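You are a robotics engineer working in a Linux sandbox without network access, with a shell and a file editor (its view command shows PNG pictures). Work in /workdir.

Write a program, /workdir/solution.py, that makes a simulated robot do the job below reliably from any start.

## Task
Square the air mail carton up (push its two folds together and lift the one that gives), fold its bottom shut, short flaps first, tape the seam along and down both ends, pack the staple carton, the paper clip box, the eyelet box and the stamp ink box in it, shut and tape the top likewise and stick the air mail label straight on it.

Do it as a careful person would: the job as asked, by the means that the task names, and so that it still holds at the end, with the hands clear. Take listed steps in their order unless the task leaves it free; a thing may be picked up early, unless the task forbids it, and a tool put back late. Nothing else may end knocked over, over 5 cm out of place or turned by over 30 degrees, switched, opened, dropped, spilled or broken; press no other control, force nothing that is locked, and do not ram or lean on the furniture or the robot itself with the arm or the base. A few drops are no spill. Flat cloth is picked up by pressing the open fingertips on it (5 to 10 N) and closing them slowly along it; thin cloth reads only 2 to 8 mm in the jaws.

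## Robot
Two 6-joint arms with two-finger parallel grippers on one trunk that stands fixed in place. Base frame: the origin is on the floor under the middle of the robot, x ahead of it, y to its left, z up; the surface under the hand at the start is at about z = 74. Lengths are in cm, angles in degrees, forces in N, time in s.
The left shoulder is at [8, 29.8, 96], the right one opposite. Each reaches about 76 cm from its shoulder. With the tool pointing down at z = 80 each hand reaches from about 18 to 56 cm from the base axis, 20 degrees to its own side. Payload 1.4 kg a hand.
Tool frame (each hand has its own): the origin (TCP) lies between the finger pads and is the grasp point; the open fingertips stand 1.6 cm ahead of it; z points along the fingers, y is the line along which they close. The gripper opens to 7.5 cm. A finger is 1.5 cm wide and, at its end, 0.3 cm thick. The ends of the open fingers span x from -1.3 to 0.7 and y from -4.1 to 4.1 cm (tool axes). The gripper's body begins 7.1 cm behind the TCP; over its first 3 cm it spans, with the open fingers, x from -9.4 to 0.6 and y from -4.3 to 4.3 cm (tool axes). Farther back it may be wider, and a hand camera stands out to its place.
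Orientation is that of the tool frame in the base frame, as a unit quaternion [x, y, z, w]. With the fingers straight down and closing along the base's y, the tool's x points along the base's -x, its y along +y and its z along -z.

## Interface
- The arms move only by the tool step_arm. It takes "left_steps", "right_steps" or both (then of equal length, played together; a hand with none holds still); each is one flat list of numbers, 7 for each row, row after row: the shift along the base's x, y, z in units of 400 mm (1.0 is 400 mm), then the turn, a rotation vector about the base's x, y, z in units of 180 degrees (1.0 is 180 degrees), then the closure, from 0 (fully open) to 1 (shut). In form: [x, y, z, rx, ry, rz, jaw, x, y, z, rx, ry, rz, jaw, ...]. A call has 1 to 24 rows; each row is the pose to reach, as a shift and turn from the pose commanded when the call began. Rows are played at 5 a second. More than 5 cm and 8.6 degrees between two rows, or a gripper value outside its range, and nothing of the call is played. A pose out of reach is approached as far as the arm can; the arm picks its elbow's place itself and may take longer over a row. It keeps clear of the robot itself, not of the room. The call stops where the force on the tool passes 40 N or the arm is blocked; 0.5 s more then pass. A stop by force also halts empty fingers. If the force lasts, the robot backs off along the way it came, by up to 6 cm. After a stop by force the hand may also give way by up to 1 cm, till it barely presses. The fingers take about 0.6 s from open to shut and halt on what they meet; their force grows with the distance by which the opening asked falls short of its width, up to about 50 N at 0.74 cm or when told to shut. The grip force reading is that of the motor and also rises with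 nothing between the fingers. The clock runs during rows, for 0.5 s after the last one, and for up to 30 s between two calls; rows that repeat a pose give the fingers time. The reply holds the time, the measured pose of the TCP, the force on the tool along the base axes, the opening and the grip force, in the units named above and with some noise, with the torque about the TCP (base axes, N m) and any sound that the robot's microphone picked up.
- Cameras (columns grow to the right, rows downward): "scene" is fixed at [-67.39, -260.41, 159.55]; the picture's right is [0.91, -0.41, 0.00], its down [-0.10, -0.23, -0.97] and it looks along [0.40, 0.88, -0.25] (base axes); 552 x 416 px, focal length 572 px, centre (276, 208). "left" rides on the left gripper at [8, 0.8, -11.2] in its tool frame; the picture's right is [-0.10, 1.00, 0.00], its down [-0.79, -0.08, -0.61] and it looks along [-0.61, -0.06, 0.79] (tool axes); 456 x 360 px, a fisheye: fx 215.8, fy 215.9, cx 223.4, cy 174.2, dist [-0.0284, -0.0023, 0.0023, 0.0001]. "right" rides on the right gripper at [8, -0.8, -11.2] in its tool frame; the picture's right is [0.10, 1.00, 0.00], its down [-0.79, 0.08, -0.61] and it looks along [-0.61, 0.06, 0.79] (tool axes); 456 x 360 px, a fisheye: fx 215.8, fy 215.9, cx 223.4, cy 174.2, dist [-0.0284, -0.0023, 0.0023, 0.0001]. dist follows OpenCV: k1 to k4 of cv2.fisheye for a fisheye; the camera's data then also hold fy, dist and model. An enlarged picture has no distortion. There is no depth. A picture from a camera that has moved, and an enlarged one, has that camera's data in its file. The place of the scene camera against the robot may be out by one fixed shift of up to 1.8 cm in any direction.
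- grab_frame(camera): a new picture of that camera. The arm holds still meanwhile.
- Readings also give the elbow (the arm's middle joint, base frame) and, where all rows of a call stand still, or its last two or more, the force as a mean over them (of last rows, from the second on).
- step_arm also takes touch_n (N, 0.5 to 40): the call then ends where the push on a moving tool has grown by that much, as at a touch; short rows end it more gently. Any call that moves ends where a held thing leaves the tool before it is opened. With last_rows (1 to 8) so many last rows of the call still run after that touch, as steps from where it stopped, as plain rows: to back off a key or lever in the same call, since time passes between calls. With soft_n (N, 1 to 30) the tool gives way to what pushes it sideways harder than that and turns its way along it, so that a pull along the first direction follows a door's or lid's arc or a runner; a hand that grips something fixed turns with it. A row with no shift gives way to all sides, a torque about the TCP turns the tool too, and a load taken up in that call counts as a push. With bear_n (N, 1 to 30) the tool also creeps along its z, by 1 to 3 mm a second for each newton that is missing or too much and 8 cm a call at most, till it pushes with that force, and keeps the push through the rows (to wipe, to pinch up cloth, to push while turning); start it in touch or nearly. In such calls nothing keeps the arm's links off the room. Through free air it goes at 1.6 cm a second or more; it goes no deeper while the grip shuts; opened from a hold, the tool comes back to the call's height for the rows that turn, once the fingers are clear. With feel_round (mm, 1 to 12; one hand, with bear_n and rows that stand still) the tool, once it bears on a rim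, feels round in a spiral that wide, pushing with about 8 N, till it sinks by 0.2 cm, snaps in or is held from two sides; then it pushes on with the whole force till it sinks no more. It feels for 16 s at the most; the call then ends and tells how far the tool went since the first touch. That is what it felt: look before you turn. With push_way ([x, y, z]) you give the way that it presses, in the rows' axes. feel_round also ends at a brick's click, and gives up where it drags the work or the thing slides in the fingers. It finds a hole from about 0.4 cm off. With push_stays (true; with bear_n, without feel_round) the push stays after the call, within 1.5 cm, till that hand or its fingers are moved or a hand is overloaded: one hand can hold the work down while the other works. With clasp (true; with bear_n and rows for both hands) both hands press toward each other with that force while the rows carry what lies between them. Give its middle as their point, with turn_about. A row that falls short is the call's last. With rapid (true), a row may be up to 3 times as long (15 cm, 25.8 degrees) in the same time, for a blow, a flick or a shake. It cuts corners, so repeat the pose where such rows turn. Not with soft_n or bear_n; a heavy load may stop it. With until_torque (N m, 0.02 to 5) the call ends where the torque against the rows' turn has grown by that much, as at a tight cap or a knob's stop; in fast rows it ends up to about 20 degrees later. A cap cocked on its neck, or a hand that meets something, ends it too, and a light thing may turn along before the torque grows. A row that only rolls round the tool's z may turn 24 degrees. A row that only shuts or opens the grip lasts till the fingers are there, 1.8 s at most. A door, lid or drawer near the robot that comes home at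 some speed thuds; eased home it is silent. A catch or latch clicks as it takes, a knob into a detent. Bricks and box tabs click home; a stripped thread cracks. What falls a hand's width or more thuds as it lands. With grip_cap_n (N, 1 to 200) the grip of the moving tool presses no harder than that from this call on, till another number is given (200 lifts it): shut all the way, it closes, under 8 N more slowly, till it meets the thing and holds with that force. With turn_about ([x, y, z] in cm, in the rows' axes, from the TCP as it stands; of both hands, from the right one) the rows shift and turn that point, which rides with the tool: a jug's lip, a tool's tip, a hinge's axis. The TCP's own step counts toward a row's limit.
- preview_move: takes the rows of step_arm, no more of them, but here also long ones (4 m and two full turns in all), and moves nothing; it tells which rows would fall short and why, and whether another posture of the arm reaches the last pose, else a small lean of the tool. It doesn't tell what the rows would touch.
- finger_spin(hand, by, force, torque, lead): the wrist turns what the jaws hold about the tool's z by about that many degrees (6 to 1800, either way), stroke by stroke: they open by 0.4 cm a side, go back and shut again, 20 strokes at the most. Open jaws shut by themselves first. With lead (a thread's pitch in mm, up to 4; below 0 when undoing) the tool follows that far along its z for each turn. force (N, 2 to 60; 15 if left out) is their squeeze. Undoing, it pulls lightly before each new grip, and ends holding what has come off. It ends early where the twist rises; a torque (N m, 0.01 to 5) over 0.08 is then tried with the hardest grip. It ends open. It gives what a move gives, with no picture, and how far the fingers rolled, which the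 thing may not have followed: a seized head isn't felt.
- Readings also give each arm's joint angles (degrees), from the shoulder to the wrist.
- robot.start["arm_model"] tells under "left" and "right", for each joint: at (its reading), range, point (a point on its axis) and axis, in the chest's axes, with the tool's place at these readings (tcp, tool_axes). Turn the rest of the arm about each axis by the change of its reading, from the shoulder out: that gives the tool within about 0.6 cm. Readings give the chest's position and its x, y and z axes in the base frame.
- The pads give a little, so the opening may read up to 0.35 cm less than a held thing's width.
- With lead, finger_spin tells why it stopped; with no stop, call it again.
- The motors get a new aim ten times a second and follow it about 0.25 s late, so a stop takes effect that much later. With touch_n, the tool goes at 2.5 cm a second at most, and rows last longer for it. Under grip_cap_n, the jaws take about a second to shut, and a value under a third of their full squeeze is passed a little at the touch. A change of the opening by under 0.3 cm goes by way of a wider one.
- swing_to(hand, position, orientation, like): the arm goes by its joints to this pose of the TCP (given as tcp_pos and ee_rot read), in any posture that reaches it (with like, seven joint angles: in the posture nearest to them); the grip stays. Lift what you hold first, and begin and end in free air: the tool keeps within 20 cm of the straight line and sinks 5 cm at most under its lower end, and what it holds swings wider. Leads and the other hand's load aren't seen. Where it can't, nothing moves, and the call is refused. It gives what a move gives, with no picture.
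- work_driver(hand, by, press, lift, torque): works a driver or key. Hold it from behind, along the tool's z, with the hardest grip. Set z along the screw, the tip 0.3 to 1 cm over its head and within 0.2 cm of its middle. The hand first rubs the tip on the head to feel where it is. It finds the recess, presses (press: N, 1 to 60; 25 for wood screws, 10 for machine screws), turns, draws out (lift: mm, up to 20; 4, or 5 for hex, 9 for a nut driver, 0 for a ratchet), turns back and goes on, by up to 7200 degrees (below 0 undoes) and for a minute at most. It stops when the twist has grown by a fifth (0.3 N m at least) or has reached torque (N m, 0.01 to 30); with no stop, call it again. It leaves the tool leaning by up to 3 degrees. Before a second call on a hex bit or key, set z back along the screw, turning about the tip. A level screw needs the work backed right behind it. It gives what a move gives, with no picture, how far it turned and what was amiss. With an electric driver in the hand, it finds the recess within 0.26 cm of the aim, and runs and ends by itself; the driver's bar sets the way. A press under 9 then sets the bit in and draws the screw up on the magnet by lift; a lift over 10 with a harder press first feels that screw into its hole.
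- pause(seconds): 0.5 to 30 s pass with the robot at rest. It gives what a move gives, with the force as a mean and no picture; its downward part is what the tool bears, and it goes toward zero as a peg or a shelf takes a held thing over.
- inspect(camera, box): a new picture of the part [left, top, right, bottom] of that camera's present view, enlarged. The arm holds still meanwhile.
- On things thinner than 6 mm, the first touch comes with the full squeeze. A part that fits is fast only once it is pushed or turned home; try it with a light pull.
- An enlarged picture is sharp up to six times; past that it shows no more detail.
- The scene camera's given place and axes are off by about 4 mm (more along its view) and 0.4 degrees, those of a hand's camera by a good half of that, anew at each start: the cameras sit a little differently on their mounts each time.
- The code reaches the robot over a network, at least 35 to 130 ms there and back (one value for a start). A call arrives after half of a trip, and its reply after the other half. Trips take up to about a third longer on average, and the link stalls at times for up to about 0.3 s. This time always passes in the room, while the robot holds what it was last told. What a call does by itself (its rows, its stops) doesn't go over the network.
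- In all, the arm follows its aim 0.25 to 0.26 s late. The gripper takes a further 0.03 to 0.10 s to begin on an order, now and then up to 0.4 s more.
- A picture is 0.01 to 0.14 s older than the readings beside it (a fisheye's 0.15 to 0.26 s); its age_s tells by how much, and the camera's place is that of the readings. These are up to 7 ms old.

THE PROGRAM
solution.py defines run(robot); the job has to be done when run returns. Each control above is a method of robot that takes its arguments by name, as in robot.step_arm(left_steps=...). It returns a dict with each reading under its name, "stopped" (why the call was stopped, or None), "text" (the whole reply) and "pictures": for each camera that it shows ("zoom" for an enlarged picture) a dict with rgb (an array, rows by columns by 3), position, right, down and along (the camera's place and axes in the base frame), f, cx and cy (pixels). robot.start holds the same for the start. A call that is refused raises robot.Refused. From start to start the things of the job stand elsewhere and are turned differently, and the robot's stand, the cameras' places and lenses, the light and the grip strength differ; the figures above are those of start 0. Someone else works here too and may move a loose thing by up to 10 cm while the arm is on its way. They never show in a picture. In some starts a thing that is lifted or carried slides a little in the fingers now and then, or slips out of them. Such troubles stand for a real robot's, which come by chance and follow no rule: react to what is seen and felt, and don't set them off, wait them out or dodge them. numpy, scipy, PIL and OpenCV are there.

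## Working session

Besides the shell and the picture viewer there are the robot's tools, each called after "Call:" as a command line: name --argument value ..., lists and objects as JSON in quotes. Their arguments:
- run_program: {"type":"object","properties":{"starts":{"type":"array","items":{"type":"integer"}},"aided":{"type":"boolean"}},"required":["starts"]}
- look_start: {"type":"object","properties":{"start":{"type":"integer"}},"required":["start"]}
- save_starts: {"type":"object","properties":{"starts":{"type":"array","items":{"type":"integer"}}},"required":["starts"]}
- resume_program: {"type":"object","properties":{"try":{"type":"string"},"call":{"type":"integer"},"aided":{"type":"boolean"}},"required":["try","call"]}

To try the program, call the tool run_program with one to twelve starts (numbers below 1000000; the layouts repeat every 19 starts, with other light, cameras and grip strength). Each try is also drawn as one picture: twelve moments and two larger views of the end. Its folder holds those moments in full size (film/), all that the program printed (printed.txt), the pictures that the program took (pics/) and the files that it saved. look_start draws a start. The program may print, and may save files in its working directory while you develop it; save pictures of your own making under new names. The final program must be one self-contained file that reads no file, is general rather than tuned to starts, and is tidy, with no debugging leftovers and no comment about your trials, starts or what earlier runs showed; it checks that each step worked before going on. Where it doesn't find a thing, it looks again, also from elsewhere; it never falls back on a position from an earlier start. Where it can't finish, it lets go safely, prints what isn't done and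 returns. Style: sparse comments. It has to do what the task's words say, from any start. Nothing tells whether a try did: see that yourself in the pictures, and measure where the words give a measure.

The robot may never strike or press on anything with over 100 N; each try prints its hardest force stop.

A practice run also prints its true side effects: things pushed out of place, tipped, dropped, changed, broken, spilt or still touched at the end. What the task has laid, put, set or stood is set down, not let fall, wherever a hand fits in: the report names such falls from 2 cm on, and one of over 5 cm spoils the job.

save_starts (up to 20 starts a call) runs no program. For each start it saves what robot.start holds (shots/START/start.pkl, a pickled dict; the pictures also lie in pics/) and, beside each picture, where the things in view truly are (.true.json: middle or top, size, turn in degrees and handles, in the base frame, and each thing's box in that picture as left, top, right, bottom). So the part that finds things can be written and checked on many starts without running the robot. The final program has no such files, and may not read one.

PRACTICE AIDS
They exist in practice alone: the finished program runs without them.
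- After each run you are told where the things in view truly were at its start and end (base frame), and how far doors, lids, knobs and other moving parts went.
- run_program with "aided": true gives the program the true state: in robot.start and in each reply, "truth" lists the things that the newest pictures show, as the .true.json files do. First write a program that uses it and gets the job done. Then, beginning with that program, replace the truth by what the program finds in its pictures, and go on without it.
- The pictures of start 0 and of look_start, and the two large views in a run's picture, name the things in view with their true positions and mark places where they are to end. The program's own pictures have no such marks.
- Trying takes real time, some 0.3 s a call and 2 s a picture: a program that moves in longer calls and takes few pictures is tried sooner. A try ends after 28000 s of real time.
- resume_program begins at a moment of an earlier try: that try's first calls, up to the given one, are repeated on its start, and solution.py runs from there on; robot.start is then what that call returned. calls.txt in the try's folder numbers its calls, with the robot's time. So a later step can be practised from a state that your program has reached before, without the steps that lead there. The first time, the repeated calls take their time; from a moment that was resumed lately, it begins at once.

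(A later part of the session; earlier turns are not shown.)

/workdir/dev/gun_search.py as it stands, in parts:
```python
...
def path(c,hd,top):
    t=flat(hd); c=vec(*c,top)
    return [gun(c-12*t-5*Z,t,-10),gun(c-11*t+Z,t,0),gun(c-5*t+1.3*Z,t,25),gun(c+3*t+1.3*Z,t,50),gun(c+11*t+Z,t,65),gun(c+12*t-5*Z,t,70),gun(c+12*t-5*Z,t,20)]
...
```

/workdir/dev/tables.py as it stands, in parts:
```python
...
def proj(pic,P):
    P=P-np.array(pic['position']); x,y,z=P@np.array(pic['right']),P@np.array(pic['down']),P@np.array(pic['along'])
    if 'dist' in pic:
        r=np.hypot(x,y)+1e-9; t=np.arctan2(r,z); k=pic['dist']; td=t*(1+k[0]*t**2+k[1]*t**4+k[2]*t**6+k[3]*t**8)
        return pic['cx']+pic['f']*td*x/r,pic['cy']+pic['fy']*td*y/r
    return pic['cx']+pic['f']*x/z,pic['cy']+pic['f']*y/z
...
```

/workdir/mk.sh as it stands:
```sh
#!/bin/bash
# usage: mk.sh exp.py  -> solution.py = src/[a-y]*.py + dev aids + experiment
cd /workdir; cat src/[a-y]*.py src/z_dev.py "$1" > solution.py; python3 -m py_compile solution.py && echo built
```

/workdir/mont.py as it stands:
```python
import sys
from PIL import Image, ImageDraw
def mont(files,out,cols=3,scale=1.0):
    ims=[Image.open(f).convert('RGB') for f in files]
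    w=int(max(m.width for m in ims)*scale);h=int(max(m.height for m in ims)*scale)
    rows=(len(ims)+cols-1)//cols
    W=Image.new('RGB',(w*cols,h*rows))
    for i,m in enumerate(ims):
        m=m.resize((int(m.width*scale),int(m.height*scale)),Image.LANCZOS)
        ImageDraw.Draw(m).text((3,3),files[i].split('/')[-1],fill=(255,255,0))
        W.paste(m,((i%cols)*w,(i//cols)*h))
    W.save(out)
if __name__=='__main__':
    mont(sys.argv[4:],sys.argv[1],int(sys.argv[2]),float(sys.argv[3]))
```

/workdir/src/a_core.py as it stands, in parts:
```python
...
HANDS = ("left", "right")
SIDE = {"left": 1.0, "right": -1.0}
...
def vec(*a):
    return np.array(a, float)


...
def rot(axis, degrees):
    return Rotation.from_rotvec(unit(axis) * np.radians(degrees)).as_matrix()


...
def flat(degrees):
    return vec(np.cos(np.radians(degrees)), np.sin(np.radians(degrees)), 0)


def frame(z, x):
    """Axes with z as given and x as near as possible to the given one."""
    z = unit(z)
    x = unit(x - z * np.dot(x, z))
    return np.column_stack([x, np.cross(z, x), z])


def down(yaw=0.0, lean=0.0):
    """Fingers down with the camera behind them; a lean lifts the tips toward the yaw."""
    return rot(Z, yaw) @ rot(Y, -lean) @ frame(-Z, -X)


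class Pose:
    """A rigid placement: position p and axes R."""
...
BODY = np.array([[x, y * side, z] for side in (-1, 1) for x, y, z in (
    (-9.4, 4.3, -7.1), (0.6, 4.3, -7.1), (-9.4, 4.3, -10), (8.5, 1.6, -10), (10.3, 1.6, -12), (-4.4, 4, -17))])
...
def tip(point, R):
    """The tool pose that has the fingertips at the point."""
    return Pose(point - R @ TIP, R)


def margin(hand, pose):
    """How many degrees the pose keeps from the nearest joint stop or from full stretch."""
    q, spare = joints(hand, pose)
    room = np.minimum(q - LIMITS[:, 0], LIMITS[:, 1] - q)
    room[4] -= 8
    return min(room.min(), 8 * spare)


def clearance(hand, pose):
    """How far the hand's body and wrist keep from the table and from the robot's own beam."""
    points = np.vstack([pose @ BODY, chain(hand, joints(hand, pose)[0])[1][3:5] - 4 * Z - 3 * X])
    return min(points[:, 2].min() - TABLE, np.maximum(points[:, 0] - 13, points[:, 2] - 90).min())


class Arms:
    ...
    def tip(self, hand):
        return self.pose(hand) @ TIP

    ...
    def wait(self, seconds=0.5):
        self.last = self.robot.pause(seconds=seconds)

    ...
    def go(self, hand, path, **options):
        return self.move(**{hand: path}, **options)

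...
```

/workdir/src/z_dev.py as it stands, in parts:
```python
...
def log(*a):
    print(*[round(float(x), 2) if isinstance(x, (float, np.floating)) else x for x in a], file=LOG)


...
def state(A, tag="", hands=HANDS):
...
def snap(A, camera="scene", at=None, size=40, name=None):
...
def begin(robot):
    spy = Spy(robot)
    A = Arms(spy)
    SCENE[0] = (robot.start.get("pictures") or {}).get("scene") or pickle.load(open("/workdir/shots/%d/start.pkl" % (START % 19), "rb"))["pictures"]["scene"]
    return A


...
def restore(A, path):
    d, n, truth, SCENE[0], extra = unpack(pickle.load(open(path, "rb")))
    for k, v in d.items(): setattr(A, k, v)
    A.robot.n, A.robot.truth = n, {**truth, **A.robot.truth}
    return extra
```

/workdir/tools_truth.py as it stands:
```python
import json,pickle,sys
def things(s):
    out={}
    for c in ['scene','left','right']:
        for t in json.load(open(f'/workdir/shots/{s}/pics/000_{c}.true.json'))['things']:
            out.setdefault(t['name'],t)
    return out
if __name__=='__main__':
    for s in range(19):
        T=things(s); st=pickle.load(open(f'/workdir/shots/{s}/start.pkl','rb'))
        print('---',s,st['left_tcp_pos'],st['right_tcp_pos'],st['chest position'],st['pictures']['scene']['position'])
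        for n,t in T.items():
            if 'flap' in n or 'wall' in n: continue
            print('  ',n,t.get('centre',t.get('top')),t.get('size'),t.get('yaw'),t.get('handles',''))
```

```bash
cd /workdir; python3 mont.py pics/m.png 3 0.9 runs/010_start80/s_020_over.png runs/010_start80/s_024_press.png runs/010_start80/s_028_run.png runs/010_start80/s_030_th20.png runs/010_start80/s_034_th52.png runs/010_start80/s_038_away.png; cat runs/010_start80/printed.txt | tail -30; ls runs/00[1-3]*/ | head -80
```

```text
runs/002_start4/:
calls.txt
film
film.png
pics
printed.txt
solution.py

runs/003_start4/:
calls.txt
film
film.png
pics
printed.txt
solution.py
```

View /workdir/pics/m.png

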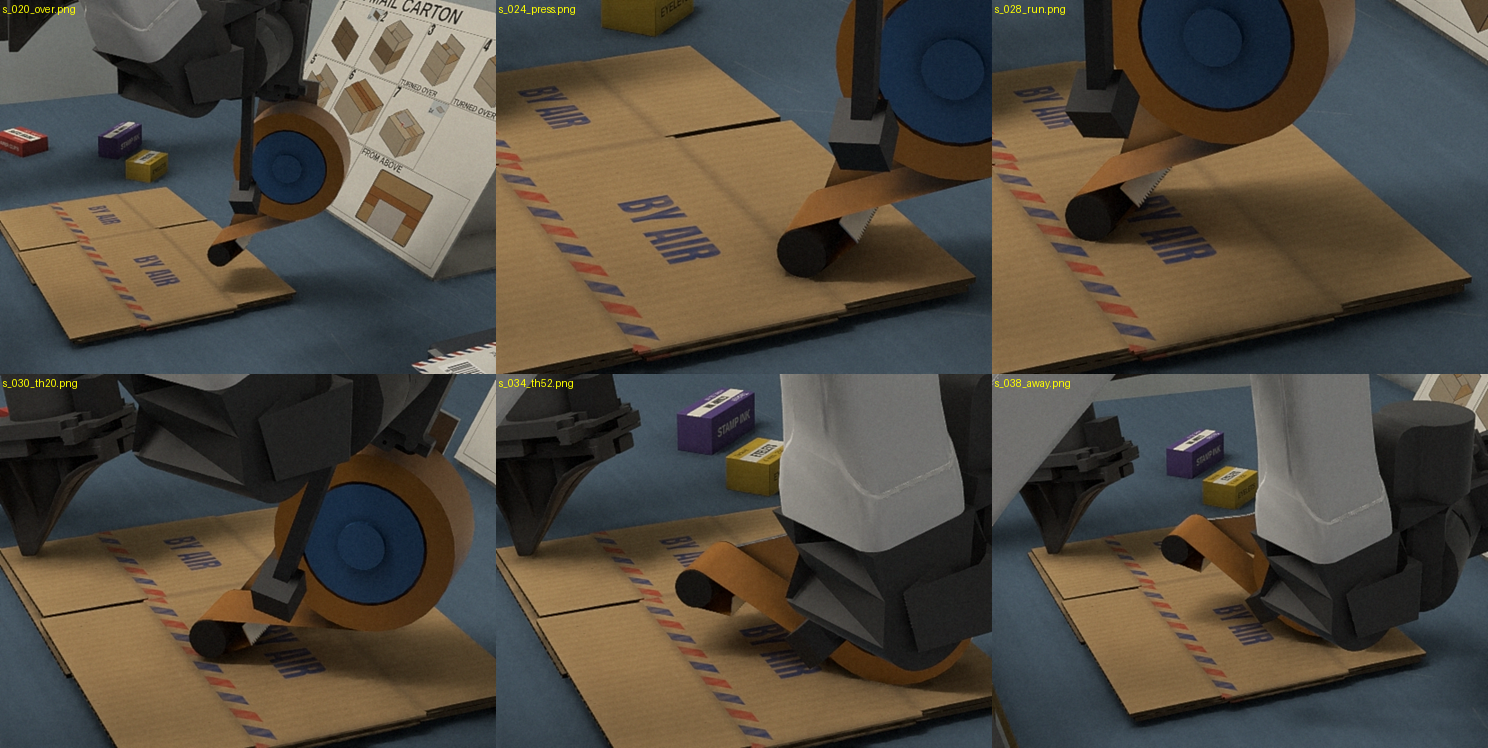

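```bash
cd /workdir; cat > dev/e8.py <<'EOF'
def gun_at(p, hd, th):
    t = flat(hd)
    u = -(np.cos(np.radians(th)) * Z + np.sin(np.radians(th)) * t)
    v = -(np.cos(np.radians(th)) * t - np.sin(np.radians(th)) * Z)
    return Pose(p, np.column_stack([u, v, np.cross(u, v)]))

def run(robot):
    A = begin(robot)
    restore(A, "/workdir/runs/010_start80/cp_over.pkl")
    rev = Pose((-19.3, 3.3, -.7), down(180))
    hd = 140; t = flat(hd)
    for i, (th, N, S, d) in enumerate([(0, 16, vec(43, -3, 76.5), 6), (-33, 12, vec(42, 0, 76.5), 6), (30, 14, vec(44, 1, 76.5), 6), (0, 12, vec(38, 6, 76.5), -6)]):
        A.go("right", gun_at(S + 3*Z, hd, th) @ rev, speed=10, spin=25, hold=1)
        A.go("right", (gun_at(S, hd, th) @ rev, -N*Z), speed=3, hold=2); A.wait(2); state(A, "press", ["right"])
        c = S + 3*t + 2*Z
        A.go("right", (gun_at(S + d*t, hd, th) @ rev, -N*Z), speed=3, hold=2); state(A, "run", ["right"])
        snap(A, at=c, size=24, name="run"); log([v for n, v in A.robot.truth.items() if "tape" in n])
        A.go("right", gun_at(S + d*t + 3*Z, hd, th) @ rev, speed=3, hold=2); state(A, "up", ["right"])
        snap(A, at=c, size=24, name="up")
EOF
./mk.sh dev/e8.py; cat runs/010_start80/calls.txt | sed -n 18,26p
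```

```text
built
18 28.0 s inspect
19 33.4 s step_arm
20 33.5 s inspect
21 35.5 s step_arm
22 37.5 s step_arm
23 39.4 s step_arm
24 39.5 s inspect
25 41.5 s step_arm
26 43.5 s step_arm
```

Call:
resume_program --try "010_start80" --call 22 --aided true

```text
start 80: the program ran to its end; ended at 90 s after 28 calls; force stops 0; side effects: air carton left bottom is still touched; ac gun is still touched; picture: runs/011_start80/film.png
truly, at the start (base frame, cm): staple carton middle [28.8, 49.4, 75.5], turned -51.0 degrees; air mail carton inside top [35.5, 17.0, 81.3], turned -90.0 degrees; paper clip box middle [38.0, 52.9, 75.2], turned 113.0 degrees; eyelet box middle [51.8, 34.5, 75.4], turned 41.0 degrees; stamp ink box middle [52.1, 46.6, 75.7], turned -137.0 degrees; air mail label middle [53.5, -35.0, 81.5], turned -90.0 degrees; air mail carton back bottom flap middle [31.4, 3.0, 75.1], turned to 0.0 degrees (shut 90.0, open 0.0); air mail carton right bottom flap middle [31.8, -0.5, 74.4], turned to -0.0 degrees (shut 90.0, open 0.0); air mail carton back wall middle [40.0, 3.0, 75.1], turned to 178.0 degrees (shut 90.0, open 0.0); air mail carton right wall middle [40.0, -0.5, 74.4], turned to 2.0 degrees (shut 90.0, open 0.0); air mail carton left bottom flap middle [31.8, 20.5, 74.8], turned to 0.0 degrees (shut 90.0, open 0.0); air mail carton front bottom flap middle [31.4, 17.0, 74.2], turned to 0.0 degrees (shut 90.0, open 0.0); air mail carton left wall middle [40.0, 20.5, 74.8], turned to 2.0 degrees (shut 90.0, open 0.0); air mail carton back top flap middle [48.6, 3.0, 75.1], turned to 0.0 degrees (shut 90.0, open 0.0); air mail carton right top flap middle [48.2, -0.5, 74.4], turned to -0.0 degrees (shut 90.0, open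 0.0); air mail carton left top flap middle [48.2, 20.5, 74.8], turned to 0.0 degrees (shut 90.0, open 0.0)
truly, at the end (base frame, cm): staple carton middle [28.8, 49.4, 75.5], turned -51.0 degrees; air mail carton inside top [35.5, 17.0, 81.3], turned -90.0 degrees; paper clip box middle [38.0, 52.9, 75.2], turned 113.0 degrees; eyelet box middle [51.8, 34.5, 75.4], turned 41.0 degrees; stamp ink box middle [52.1, 46.6, 75.7], turned -137.0 degrees; air mail label middle [53.5, -35.0, 81.5], turned -90.0 degrees; air mail carton left bottom flap middle [31.8, 20.5, 74.8], turned to 0.4 degrees (shut 90.0, open 0.0); blue tape gun middle [46.1, -0.7, 92.4], turned 179.0 degrees; air mail carton front bottom flap middle [31.4, 17.0, 74.2], turned to -0.0 degrees (shut 90.0, open 0.0); air mail carton left wall middle [40.0, 20.5, 74.8], turned to 2.0 degrees (shut 90.0, open 0.0); air mail carton left top flap middle [48.2, 20.5, 74.8], turned to 0.0 degrees (shut 90.0, open 0.0); air mail carton front top flap middle [48.6, 17.0, 74.2], turned to 0.1 degrees (shut 90.0, open 0.0); air mail carton back bottom flap middle [31.4, 3.0, 75.1], turned to 0.0 degrees (shut 90.0, open 0.0); air mail carton back top flap middle [48.6, 3.0, 75.1], turned to 0.0 degrees (shut 90.0, open 0.0); air mail carton back wall middle [40.0, 3.0, 75.1], turned to 178.0 degrees (shut 90.0, open 0.0); air mail carton right top flap middle [48.2, -0.5, 74.4], turned to 0.0 degrees (shut 90.0, open 0.0)
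truly, parts that move: air mail carton back bottom flap turns from 90 (shut) to 0 (open) degrees: 0 at the start, 0 to 0 on the way, 0 at the end; air mail carton right bottom flap turns from 90 (shut) to 0 (open) degrees: -0 at the start, -0 to -0 on the way, -0 at the end; air mail carton back wall turns from 90 (shut) to 0 (open) degrees: 178 at the start, 178 to 178 on the way, 178 at the end; air mail carton right wall turns from 90 (shut) to 0 (open) degrees: 2 at the start, 2 to 2 on the way, 2 at the end; air mail carton left bottom flap turns from 90 (shut) to 0 (open) degrees: 0 at the start, 0 to 0.6 on the way, 0.4 at the end; air mail carton front bottom flap turns from 90 (shut) to 0 (open) degrees: 0 at the start, -0.1 to 0 on the way, -0 at the end; air mail carton left wall turns from 90 (shut) to 0 (open) degrees: 2 at the start, 2 to 2 on the way, 2 at the end; air mail carton back top flap turns from 90 (shut) to 0 (open) degrees: 0 at the start, 0 to 0 on the way, 0 at the end
```

```bash
cd /workdir; cat runs/011_start80/log.txt | cut -c1-200; python3 mont.py pics/m.png 4 0.7 runs/011_start80/s_*.png
```

```text
[25] press | r (46.7 -3.4 95.3) e(-0.3 -0.0 -0.6) F(-1 -1 12) w2.2  
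   [26 step_arm] STOP stopped in row 12 (right hand): the arm was blocked; the commanded pose is now the measured one
[26] run | r (43.2 -0.2 96.1) e(0.0 0.0 0.0) F(2 -1 10) w2.2  
[{'name': 'blue tape gun', 'centre': [43.4, -2.9, 90.4], 'size': [30.7, 12.5, 5.8], 'yaw': 147.0, 'tilt': 90, 'foot_top_z': [74.7, 106.0], 'handles': [[42.4, -2.0, 99.8]]}]
[28] up | r (42.3 0.3 98.2) e(-0.2 -0.2 -0.8) F(-0 -0 -6) w2.2  
[32] press | r (53.2 -6.8 90.2) e(-0.5 -0.0 -0.8) F(-1 -1 7) w2.2  
[33] run | r (49.5 -3.4 90.3) e(0.4 -0.4 -0.7) F(2 -1 6) w2.2  
[{'name': 'blue tape gun', 'centre': [47.5, -4.2, 85.0], 'size': [30.7, 12.5, 5.8], 'yaw': 141.0, 'tilt': 89, 'foot_top_z': [68.8, 101.2], 'handles': [[50.7, -6.7, 93.6]]}]
[35] up | r (49.2 -3.0 93.3) e(0.1 -0.0 -0.7) F(1 -0 -6) w2.2  
[39] press | r (40.2 7.5 95.2) e(-0.0 0.3 0.2) F(-1 -0 11) w2.2  
[40] run | r (36.1 10.6 95.1) e(0.5 -0.4 0.0) F(1 -2 9) w2.2  
[{'name': 'blue tape gun', 'centre': [38.4, 6.0, 91.2], 'size': [30.7, 12.5, 5.8], 'yaw': -44.0, 'tilt': 89, 'foot_top_z': [74.7, 107.6], 'handles': [[33.9, 10.2, 98.4]]}]
[42] up | r (35.5 10.8 97.2) e(-0.1 -0.3 -0.8) F(-0 -0 -6) w2.2  
[46] press | r (41.8 6.0 95.8) e(-0.2 0.3 -0.1) F(-1 -0 9) w2.2  
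[47] run | r (45.6 2.5 95.5) e(-1.0 0.7 -0.5) F(-2 0 8) w2.2  
[{'name': 'blue tape gun', 'centre': [45.5, 0.0, 90.1], 'size': [30.7, 12.5, 5.8], 'yaw': 163.0, 'tilt': 88, 'foot_top_z': [74.1, 106.0], 'handles': [[45.0, 0.8, 99.5]]}]
[49] up | r (46.3 1.9 98.3) e(-0.3 0.1 -0.7) F(-0 -0 -6) w2.2  
```

View /workdir/pics/m.png

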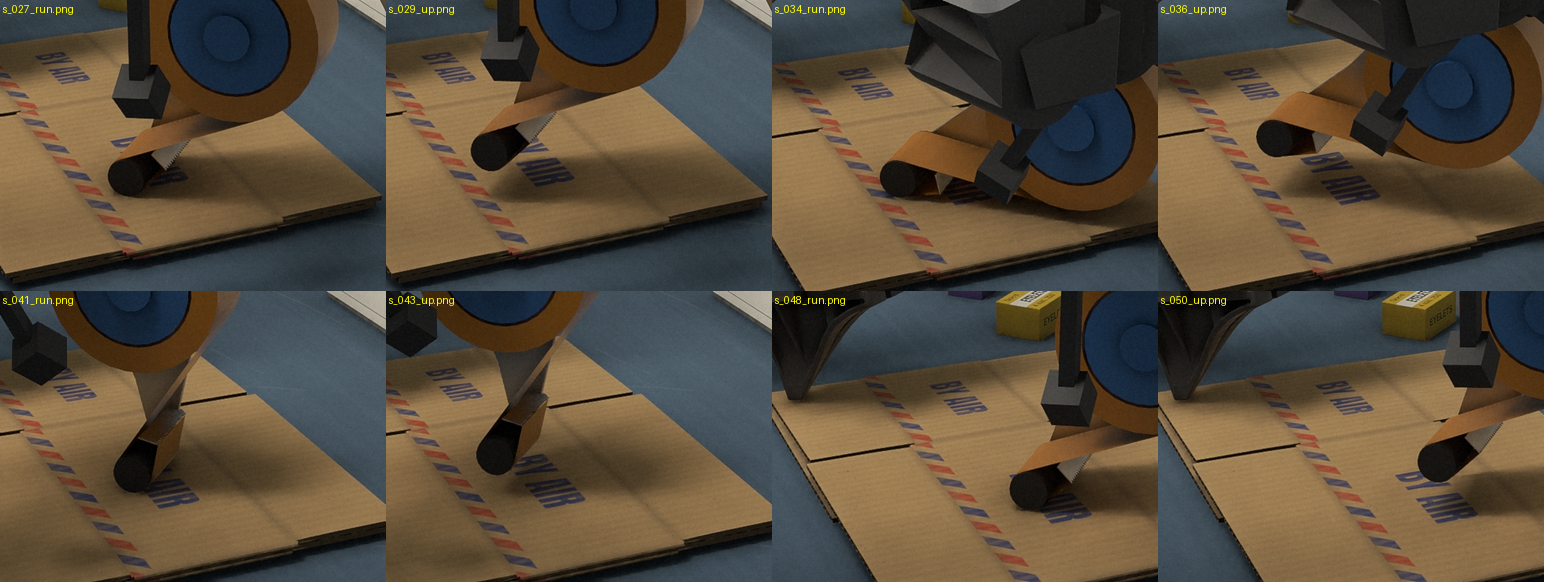

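```bash
cd /workdir
cat > dev/clasp2.py <<'EOF'
import sys; sys.path.insert(0,'/workdir/src')
from a_core import *
def P(mid, hd, pitch, swing, roll):
    return {h: tip(mid + SIDE[h] * 11.0 * flat(hd + 90), rot(Z, hd) @ rot(Y, pitch) @ rot(Z, -SIDE[h] * swing) @ frame(X, -Z) @ rot(Z, SIDE[h]*roll)) for h in HANDS}
def ok(mid,hd,p,s,r):
    Q=P(mid,hd,p,s,r)
    return min(margin(h,Q[h]) for h in HANDS)>3 and min(clearance(h,Q[h]) for h in HANDS)>1
for roll in (0,90,-90):
  for swing in (45,55,65,75):
    Q=P(vec(40,0,86),0,60,swing,roll)['left']
    gap=((Q@BODY)[:,1]-11).min()
    print('roll',roll,'swing',swing,'wall gap %.1f'%gap, 'cam', 'in' if Q.R[1,0]<-.3 else 'out' if Q.R[1,0]>.3 else '-')
    for z in (81.4,86,90):
        s=''
        for x in (30,34,38,42,46,50):
            g=[p for p in range(-30,180,3) if ok(vec(x,0,z),0,p,swing,roll)]
            s+='  x%d:%s'%(x,('%d..%d'%(min(g),max(g)) if g else '-').ljust(8))
        print('   z',z,s)
EOF
python3 dev/clasp2.py
```

```text
roll 0 swing 45 wall gap 3.1 cam -
   z 81.4   x30:42..147   x34:30..141   x38:27..132   x42:24..123   x46:24..114   x50:24..105 
   z 86   x30:39..144   x34:24..135   x38:18..129   x42:15..120   x46:12..111   x50:6..102  
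   z 90   x30:30..138   x34:21..129   x38:9..123    x42:9..114    x46:6..108    x50:3..99   
roll 0 swing 55 wall gap 4.7 cam -
   z 81.4   x30:36..141   x34:30..141   x38:30..138   x42:30..129   x46:30..120   x50:30..108 
   z 86   x30:36..150   x34:21..141   x38:18..132   x42:15..126   x46:9..117    x50:6..105  
   z 90   x30:30..144   x34:12..135   x38:9..129    x42:6..120    x46:3..111    x50:0..102  
roll 0 swing 65 wall gap 6.1 cam -
   z 81.4   x30:36..132   x34:36..132   x38:36..132   x42:36..132   x46:36..123   x50:36..111 
   z 86   x30:24..156   x34:21..147   x38:15..138   x42:12..129   x46:6..120    x50:3..111  
   z 90   x30:24..150   x34:12..141   x38:9..135    x42:6..126    x46:0..117    x50:-3..108 
roll 0 swing 75 wall gap 7.3 cam -
   z 81.4   x30:45..120   x34:45..120   x38:45..120   x42:45..120   x46:45..120   x50:45..117 
   z 86   x30:24..141   x34:18..150   x38:15..147   x42:9..138    x46:3..126    x50:-3..114 
   z 90   x30:15..141   x34:9..150    x38:6..141    x42:3..132    x46:-3..123   x50:-6..111 
roll 90 swing 45 wall gap -0.4 cam out
   z 81.4   x30:54..147   x34:42..138   x38:33..132   x42:30..126   x46:24..117   x50:21..111 
   z 86   x30:48..141   x34:39..135   x38:27..126   x42:24..120   x46:18..114   x50:15..108 
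   z 90   x30:42..135   x34:33..129   x38:18..123   x42:15..117   x46:12..111   x50:9..102  
roll 90 swing 55 wall gap 1.8 cam out
   z 81.4   x30:57..150   x34:42..144   x38:36..135   x42:30..129   x46:24..123   x50:21..114 
   z 86   x30:51..144   x34:39..138   x38:27..132   x42:24..126   x46:18..117   x50:15..111 
   z 90   x30:45..138   x34:36..132   x38:21..126   x42:18..120   x46:12..114   x50:9..108  
roll 90 swing 65 wall gap 4.0 cam out
   z 81.4   x30:54..156   x34:42..147   x38:36..141   x42:30..135   x46:24..126   x50:18..117 
   z 86   x30:54..150   x34:33..144   x38:27..138   x42:24..129   x46:18..123   x50:12..114 
   z 90   x30:45..144   x34:30..138   x38:21..132   x42:15..126   x46:12..117   x50:6..111  
roll 90 swing 75 wall gap 6.0 cam -
   z 81.4   x30:51..54    x34:42..54    x38:36..126   x42:27..129   x46:21..132   x50:15..54  
   z 86   x30:48..120   x34:33..123   x38:27..126   x42:21..129   x46:15..129   x50:9..120  
   z 90   x30:45..120   x34:24..123   x38:21..126   x42:15..129   x46:9..123    x50:3..117  
roll -90 swing 45 wall gap 2.1 cam in
   z 81.4   x30:45..153   x34:39..147   x38:33..138   x42:27..132   x46:21..123   x50:15..117 
   z 86   x30:48..147   x34:30..141   x38:24..135   x42:21..126   x46:15..120   x50:9..111  
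   z 90   x30:42..141   x34:21..135   x38:18..129   x42:15..123   x46:9..114    x50:6..108  
roll -90 swing 55 wall gap 4.5 cam in
   z 81.4   x30:42..159   x34:36..153   x38:30..144   x42:24..135   x46:18..129   x50:12..120 
   z 86   x30:33..153   x34:27..147   x38:24..138   x42:18..132   x46:12..126   x50:6..117  
   z 90   x30:33..147   x34:21..141   x38:15..135   x42:12..126   x46:6..120    x50:0..114  
roll -90 swing 65 wall gap 6.8 cam in
   z 81.4   x30:42..168   x34:33..159   x38:27..150   x42:18..141   x46:12..135   x50:6..126  
   z 86   x30:33..162   x34:27..153   x38:21..144   x42:15..138   x46:9..129    x50:0..123  
   z 90   x30:24..153   x34:18..147   x38:12..141   x42:9..132    x46:3..126    x50:-3..117 
roll -90 swing 75 wall gap 8.2 cam -
   z 81.4   x30:159..174  x34:159..165  x38:21..21    x42:15..21    x46:6..21     x50:0..21   
   z 86   x30:30..168   x34:24..159   x38:15..153   x42:9..144    x46:3..135    x50:-6..129 
   z 90   x30:21..162   x34:15..153   x38:9..147    x42:3..141    x46:-3..132   x50:-9..123 
```

```bash
cd /workdir; cat > dev/gun2.py <<'EOF'
import sys; sys.path.insert(0,'/workdir/src')
from a_core import *
def gun_at(p, hd, th):
    t = flat(hd)
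    u = -(np.cos(np.radians(th)) * Z + np.sin(np.radians(th)) * t)
    v = -(np.cos(np.radians(th)) * t - np.sin(np.radians(th)) * Z)
    return Pose(p, np.column_stack([u, v, np.cross(u, v)]))
def worst(x,y,hd,top,rev):
    t=flat(hd); c=vec(x,y,top)
    keys=[(-15,-6,-5),(-12.2,-6,-5),(-12.2,1.3,-5),(-5,1.3,10),(0,1.3,30),(12.2,1.3,45),(12.2,-6,48),(12.2,-6,15),(16,-3,15)]
    return min(margin('right',gun_at(c+a*t+b*Z,hd,th)@rev) for a,b,th in keys)
for lean in (0,15,-15):
  rev=Pose((-19.3,3.3,-.7),down(180,lean))
  print('lean',lean)
  for y in (-10,-5,0,5,10):
    s='y%3d'%y
    for x in (32,36,40,44,48,52):
        g=[hd for hd in range(60,170,5) if min(worst(x,y,hd,top,rev) for top in (91.4,84.8))>3]
        s+='  x%d:%s'%(x,('%d..%d'%(min(g),max(g)) if g else '-').ljust(8))
    print(s)
def P(mid, hd, pitch, swing, roll=-90):
    return {h: tip(mid + SIDE[h] * 11.0 * flat(hd + 90), rot(Z, hd) @ rot(Y, pitch) @ rot(Z, -SIDE[h] * swing) @ frame(X, -Z) @ rot(Z, SIDE[h]*roll)) for h in HANDS}
def ok(mid,hd,p,s):
    Q=P(mid,hd,p,s)
    return min(margin(h,Q[h]) for h in HANDS)>3 and min(clearance(h,Q[h]) for h in HANDS)>1
for sw in (50,60):
 for hd in (0,10,20,30):
  for y in (-5,0,5):
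    s='sw %d hd %2d y%3d'%(sw,hd,y)
    for x in (32,36,40,44,48,52):
        g=[p for p in range(-30,180,3) if ok(vec(x,y,81.4),hd,p,sw) and ok(vec(x,y,88),hd,p,sw)]
        s+='  x%d:%s'%(x,('%d..%d'%(min(g),max(g)) if g else '-').ljust(8))
    print(s)
EOF
python3 dev/gun2.py
```

```text
lean 0
y-10  x32:110..140  x36:100..135  x40:90..135   x44:75..140   x48:80..140   x52:85..145 
y -5  x32:110..145  x36:100..145  x40:85..145   x44:90..145   x48:90..150   x52:95..155 
y  0  x32:110..155  x36:95..155   x40:95..155   x44:100..155  x48:100..160  x52:105..155
y  5  x32:105..165  x36:105..165  x40:105..165  x44:110..165  x48:110..160  x52:115..150
y 10  x32:115..165  x36:115..165  x40:115..165  x44:120..165  x48:120..160  x52:125..150
lean 15
y-10  x32:-         x36:-         x40:-         x44:-         x48:-         x52:-       
y -5  x32:-         x36:-         x40:-         x44:-         x48:-         x52:-       
y  0  x32:-         x36:-         x40:-         x44:-         x48:-         x52:120..130
y  5  x32:-         x36:-         x40:-         x44:-         x48:125..135  x52:115..140
y 10  x32:-         x36:-         x40:-         x44:130..145  x48:120..150  x52:115..150
lean -15
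y-10  x32:105..160  x36:95..160   x40:95..155   x44:95..160   x48:95..150   x52:100..140
y -5  x32:105..165  x36:105..165  x40:100..165  x44:105..160  x48:105..150  x52:110..140
y  0  x32:115..165  x36:110..165  x40:110..165  x44:110..160  x48:115..150  x52:115..140
y  5  x32:120..165  x36:120..165  x40:120..165  x44:120..155  x48:120..150  x52:125..140
y 10  x32:130..165  x36:130..165  x40:130..160  x44:130..155  x48:130..145  x52:130..135
sw 50 hd  0 y -5  x32:42..138   x36:36..129   x40:30..123   x44:24..117   x48:15..111   x52:9..102  
sw 50 hd  0 y  0  x32:39..144   x36:33..138   x40:27..129   x44:21..123   x48:15..117   x52:9..108  
sw 50 hd  0 y  5  x32:42..138   x36:36..129   x40:30..123   x44:24..117   x48:15..111   x52:9..102  
sw 50 hd 10 y -5  x32:-         x36:-         x40:39..48    x44:33..51    x48:24..57    x52:18..60  
sw 50 hd 10 y  0  x32:60..129   x36:45..123   x40:39..114   x44:33..108   x48:27..99    x52:18..90  
sw 50 hd 10 y  5  x32:57..135   x36:42..126   x40:36..120   x44:30..111   x48:24..102   x52:18..93  
sw 50 hd 20 y -5  x32:-         x36:-         x40:-         x44:-         x48:33..36    x52:27..39  
sw 50 hd 20 y  0  x32:-         x36:-         x40:-         x44:42..42    x48:36..45    x52:27..45  
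sw 50 hd 20 y  5  x32:87..120   x36:63..111   x40:48..69    x44:42..69    x48:33..69    x52:27..69  
sw 50 hd 30 y -5  x32:-         x36:-         x40:-         x44:-         x48:-         x52:-       
sw 50 hd 30 y  0  x32:-         x36:-         x40:-         x44:-         x48:-         x52:33..33  
sw 50 hd 30 y  5  x32:-         x36:-         x40:-         x44:-         x48:-         x52:36..39  
sw 60 hd  0 y -5  x32:45..141   x36:36..135   x40:27..126   x44:21..120   x48:12..114   x52:3..105  
sw 60 hd  0 y  0  x32:39..150   x36:30..144   x40:24..135   x44:18..129   x48:12..120   x52:6..114  
sw 60 hd  0 y  5  x32:45..141   x36:36..135   x40:27..126   x44:21..120   x48:12..114   x52:3..105  
sw 60 hd 10 y -5  x32:-         x36:-         x40:42..48    x44:33..51    x48:24..54    x52:15..57  
sw 60 hd 10 y  0  x32:57..132   x36:48..123   x40:39..117   x44:33..108   x48:24..99    x52:15..87  
sw 60 hd 10 y  5  x32:45..141   x36:39..132   x40:33..123   x44:27..114   x48:21..105   x52:15..93  
sw 60 hd 20 y -5  x32:-         x36:-         x40:-         x44:-         x48:-         x52:27..39  
sw 60 hd 20 y  0  x32:-         x36:-         x40:-         x44:-         x48:39..45    x52:30..45  
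sw 60 hd 20 y  5  x32:81..120   x36:60..75    x40:51..69    x44:42..66    x48:36..63    x52:27..60  
sw 60 hd 30 y -5  x32:-         x36:-         x40:-         x44:-         x48:-         x52:-       
sw 60 hd 30 y  0  x32:-         x36:-         x40:-         x44:-         x48:-         x52:-       
sw 60 hd 30 y  5  x32:-         x36:-         x40:-         x44:-         x48:-         x52:-       
```

```bash
cd /workdir; cat dev/tables.py; cat > dev/layouts.py <<'EOF'
import sys; sys.path.insert(0,'/workdir'); sys.path.insert(0,'/workdir/src')
from a_core import *
from tools_truth import things
import pickle
ims=[]
for s in range(19):
    T=things(s); k=3
    st=pickle.load(open(f'shots/{s}/start.pkl','rb')); c=st['pictures']['scene']
    xs,ys=np.meshgrid(np.linspace(90,0,90*k),np.linspace(70,-70,140*k),indexing='ij')
    d=np.stack([xs,ys,74+0*xs],-1)-c['position']; z=d@c['along']
    im=cv2.remap(c['rgb'][:,:,::-1].copy(),(c['cx']+c['f']*(d@c['right'])/z).astype('f4'),(c['cy']+c['f']*(d@c['down'])/z).astype('f4'),1)
    im=cv2.convertScaleAbs(im,alpha=1.3)
    px=lambda p:(int((70-p[1])*k),int((90-p[0])*k))
    def rect(c,sz,yaw,col):
        P=[vec(*c[:2],0)+a*sz[0]/2*flat(yaw)+b*sz[1]/2*flat(yaw+90) for a,b in((1,1),(1,-1),(-1,-1),(-1,1))]
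        cv2.polylines(im,[np.array([px(p) for p in P])],True,col,1,cv2.LINE_AA)
    for n,t in T.items():
        if 'size' in t and 'centre' in t: rect(t['centre'],t['size'],t['yaw'],(0,255,255) if 'gun' in n else (255,255,255))
    t=T.get('air mail carton inside')
    if t:
        y=t['yaw']; f=vec(*t['top'])+4.5*flat(y+90); rect(f+7*flat(y),(35,24),y,(0,0,255)); cv2.circle(im,px(f+24.5*flat(y)),4,(0,0,255),-1)
    for x in (20,40,60): cv2.line(im,px((x,70)),px((x,66)),(255,255,255)); cv2.circle(im,px((x,0)),2,(0,255,0),-1)
    for y in(-30,30): cv2.circle(im,px((6,y)),4,(0,255,0),-1)
    cv2.putText(im,str(s),(5,20),0,.7,(0,255,255),2); ims.append(im)
ims.append(0*ims[0])
cv2.imwrite('pics/layouts.png',np.vstack([np.hstack(ims[i:i+4]) for i in range(0,20,4)]))
EOF
python3 dev/layouts.py
```

```text
import pickle,numpy as np,cv2,sys
sys.path.insert(0,'/workdir')
from tools_truth import things
def proj(pic,P):
    P=P-np.array(pic['position']); x,y,z=P@np.array(pic['right']),P@np.array(pic['down']),P@np.array(pic['along'])
    if 'dist' in pic:
        r=np.hypot(x,y)+1e-9; t=np.arctan2(r,z); k=pic['dist']; td=t*(1+k[0]*t**2+k[1]*t**4+k[2]*t**6+k[3]*t**8)
        return pic['cx']+pic['f']*td*x/r,pic['cy']+pic['fy']*td*y/r
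    return pic['cx']+pic['f']*x/z,pic['cy']+pic['f']*y/z
s=2.6; ims=[]
xs,ys=np.meshgrid(np.arange(95,0,-1/s),np.arange(70,-70,-1/s),indexing='ij')
for n in range(19):
    st=pickle.load(open(f'shots/{n}/start.pkl','rb'))['pictures']
    P=np.stack([xs,ys,np.full_like(xs,74)],-1)
    u,v=proj(st['scene'],P)
    im=cv2.remap(st['scene']['rgb'],u.astype('f4'),v.astype('f4'),cv2.INTER_LINEAR)[:,:,::-1].copy()
    px=lambda x,y:(int((70-y)*s),int((95-x)*s))
    for x in (20,40,60): cv2.line(im,px(x,70),px(x,-70),(0,255,255),1)
    cv2.line(im,px(0,0),px(95,0),(0,255,255),1)
    T=things(n)
    cv2.putText(im,str(n),(3,16),0,.6,(255,255,255),2)
    ims.append(im)
    print(n,' '.join('%s(%.0f,%.0f)'%(k.split()[0][:4],*t['centre'][:2]) for k,t in T.items() if k.split()[0] in('staple','paper','eyelet','stamp')), 'inside',T.get('air mail carton inside',{}).get('top'),T.get('air mail carton inside',{}).get('yaw'))
ims.append(ims[0]*0)
cv2.imwrite('pics/m.png',np.vstack([np.hstack(ims[i:i+5]) for i in range(0,20,5)]))
```

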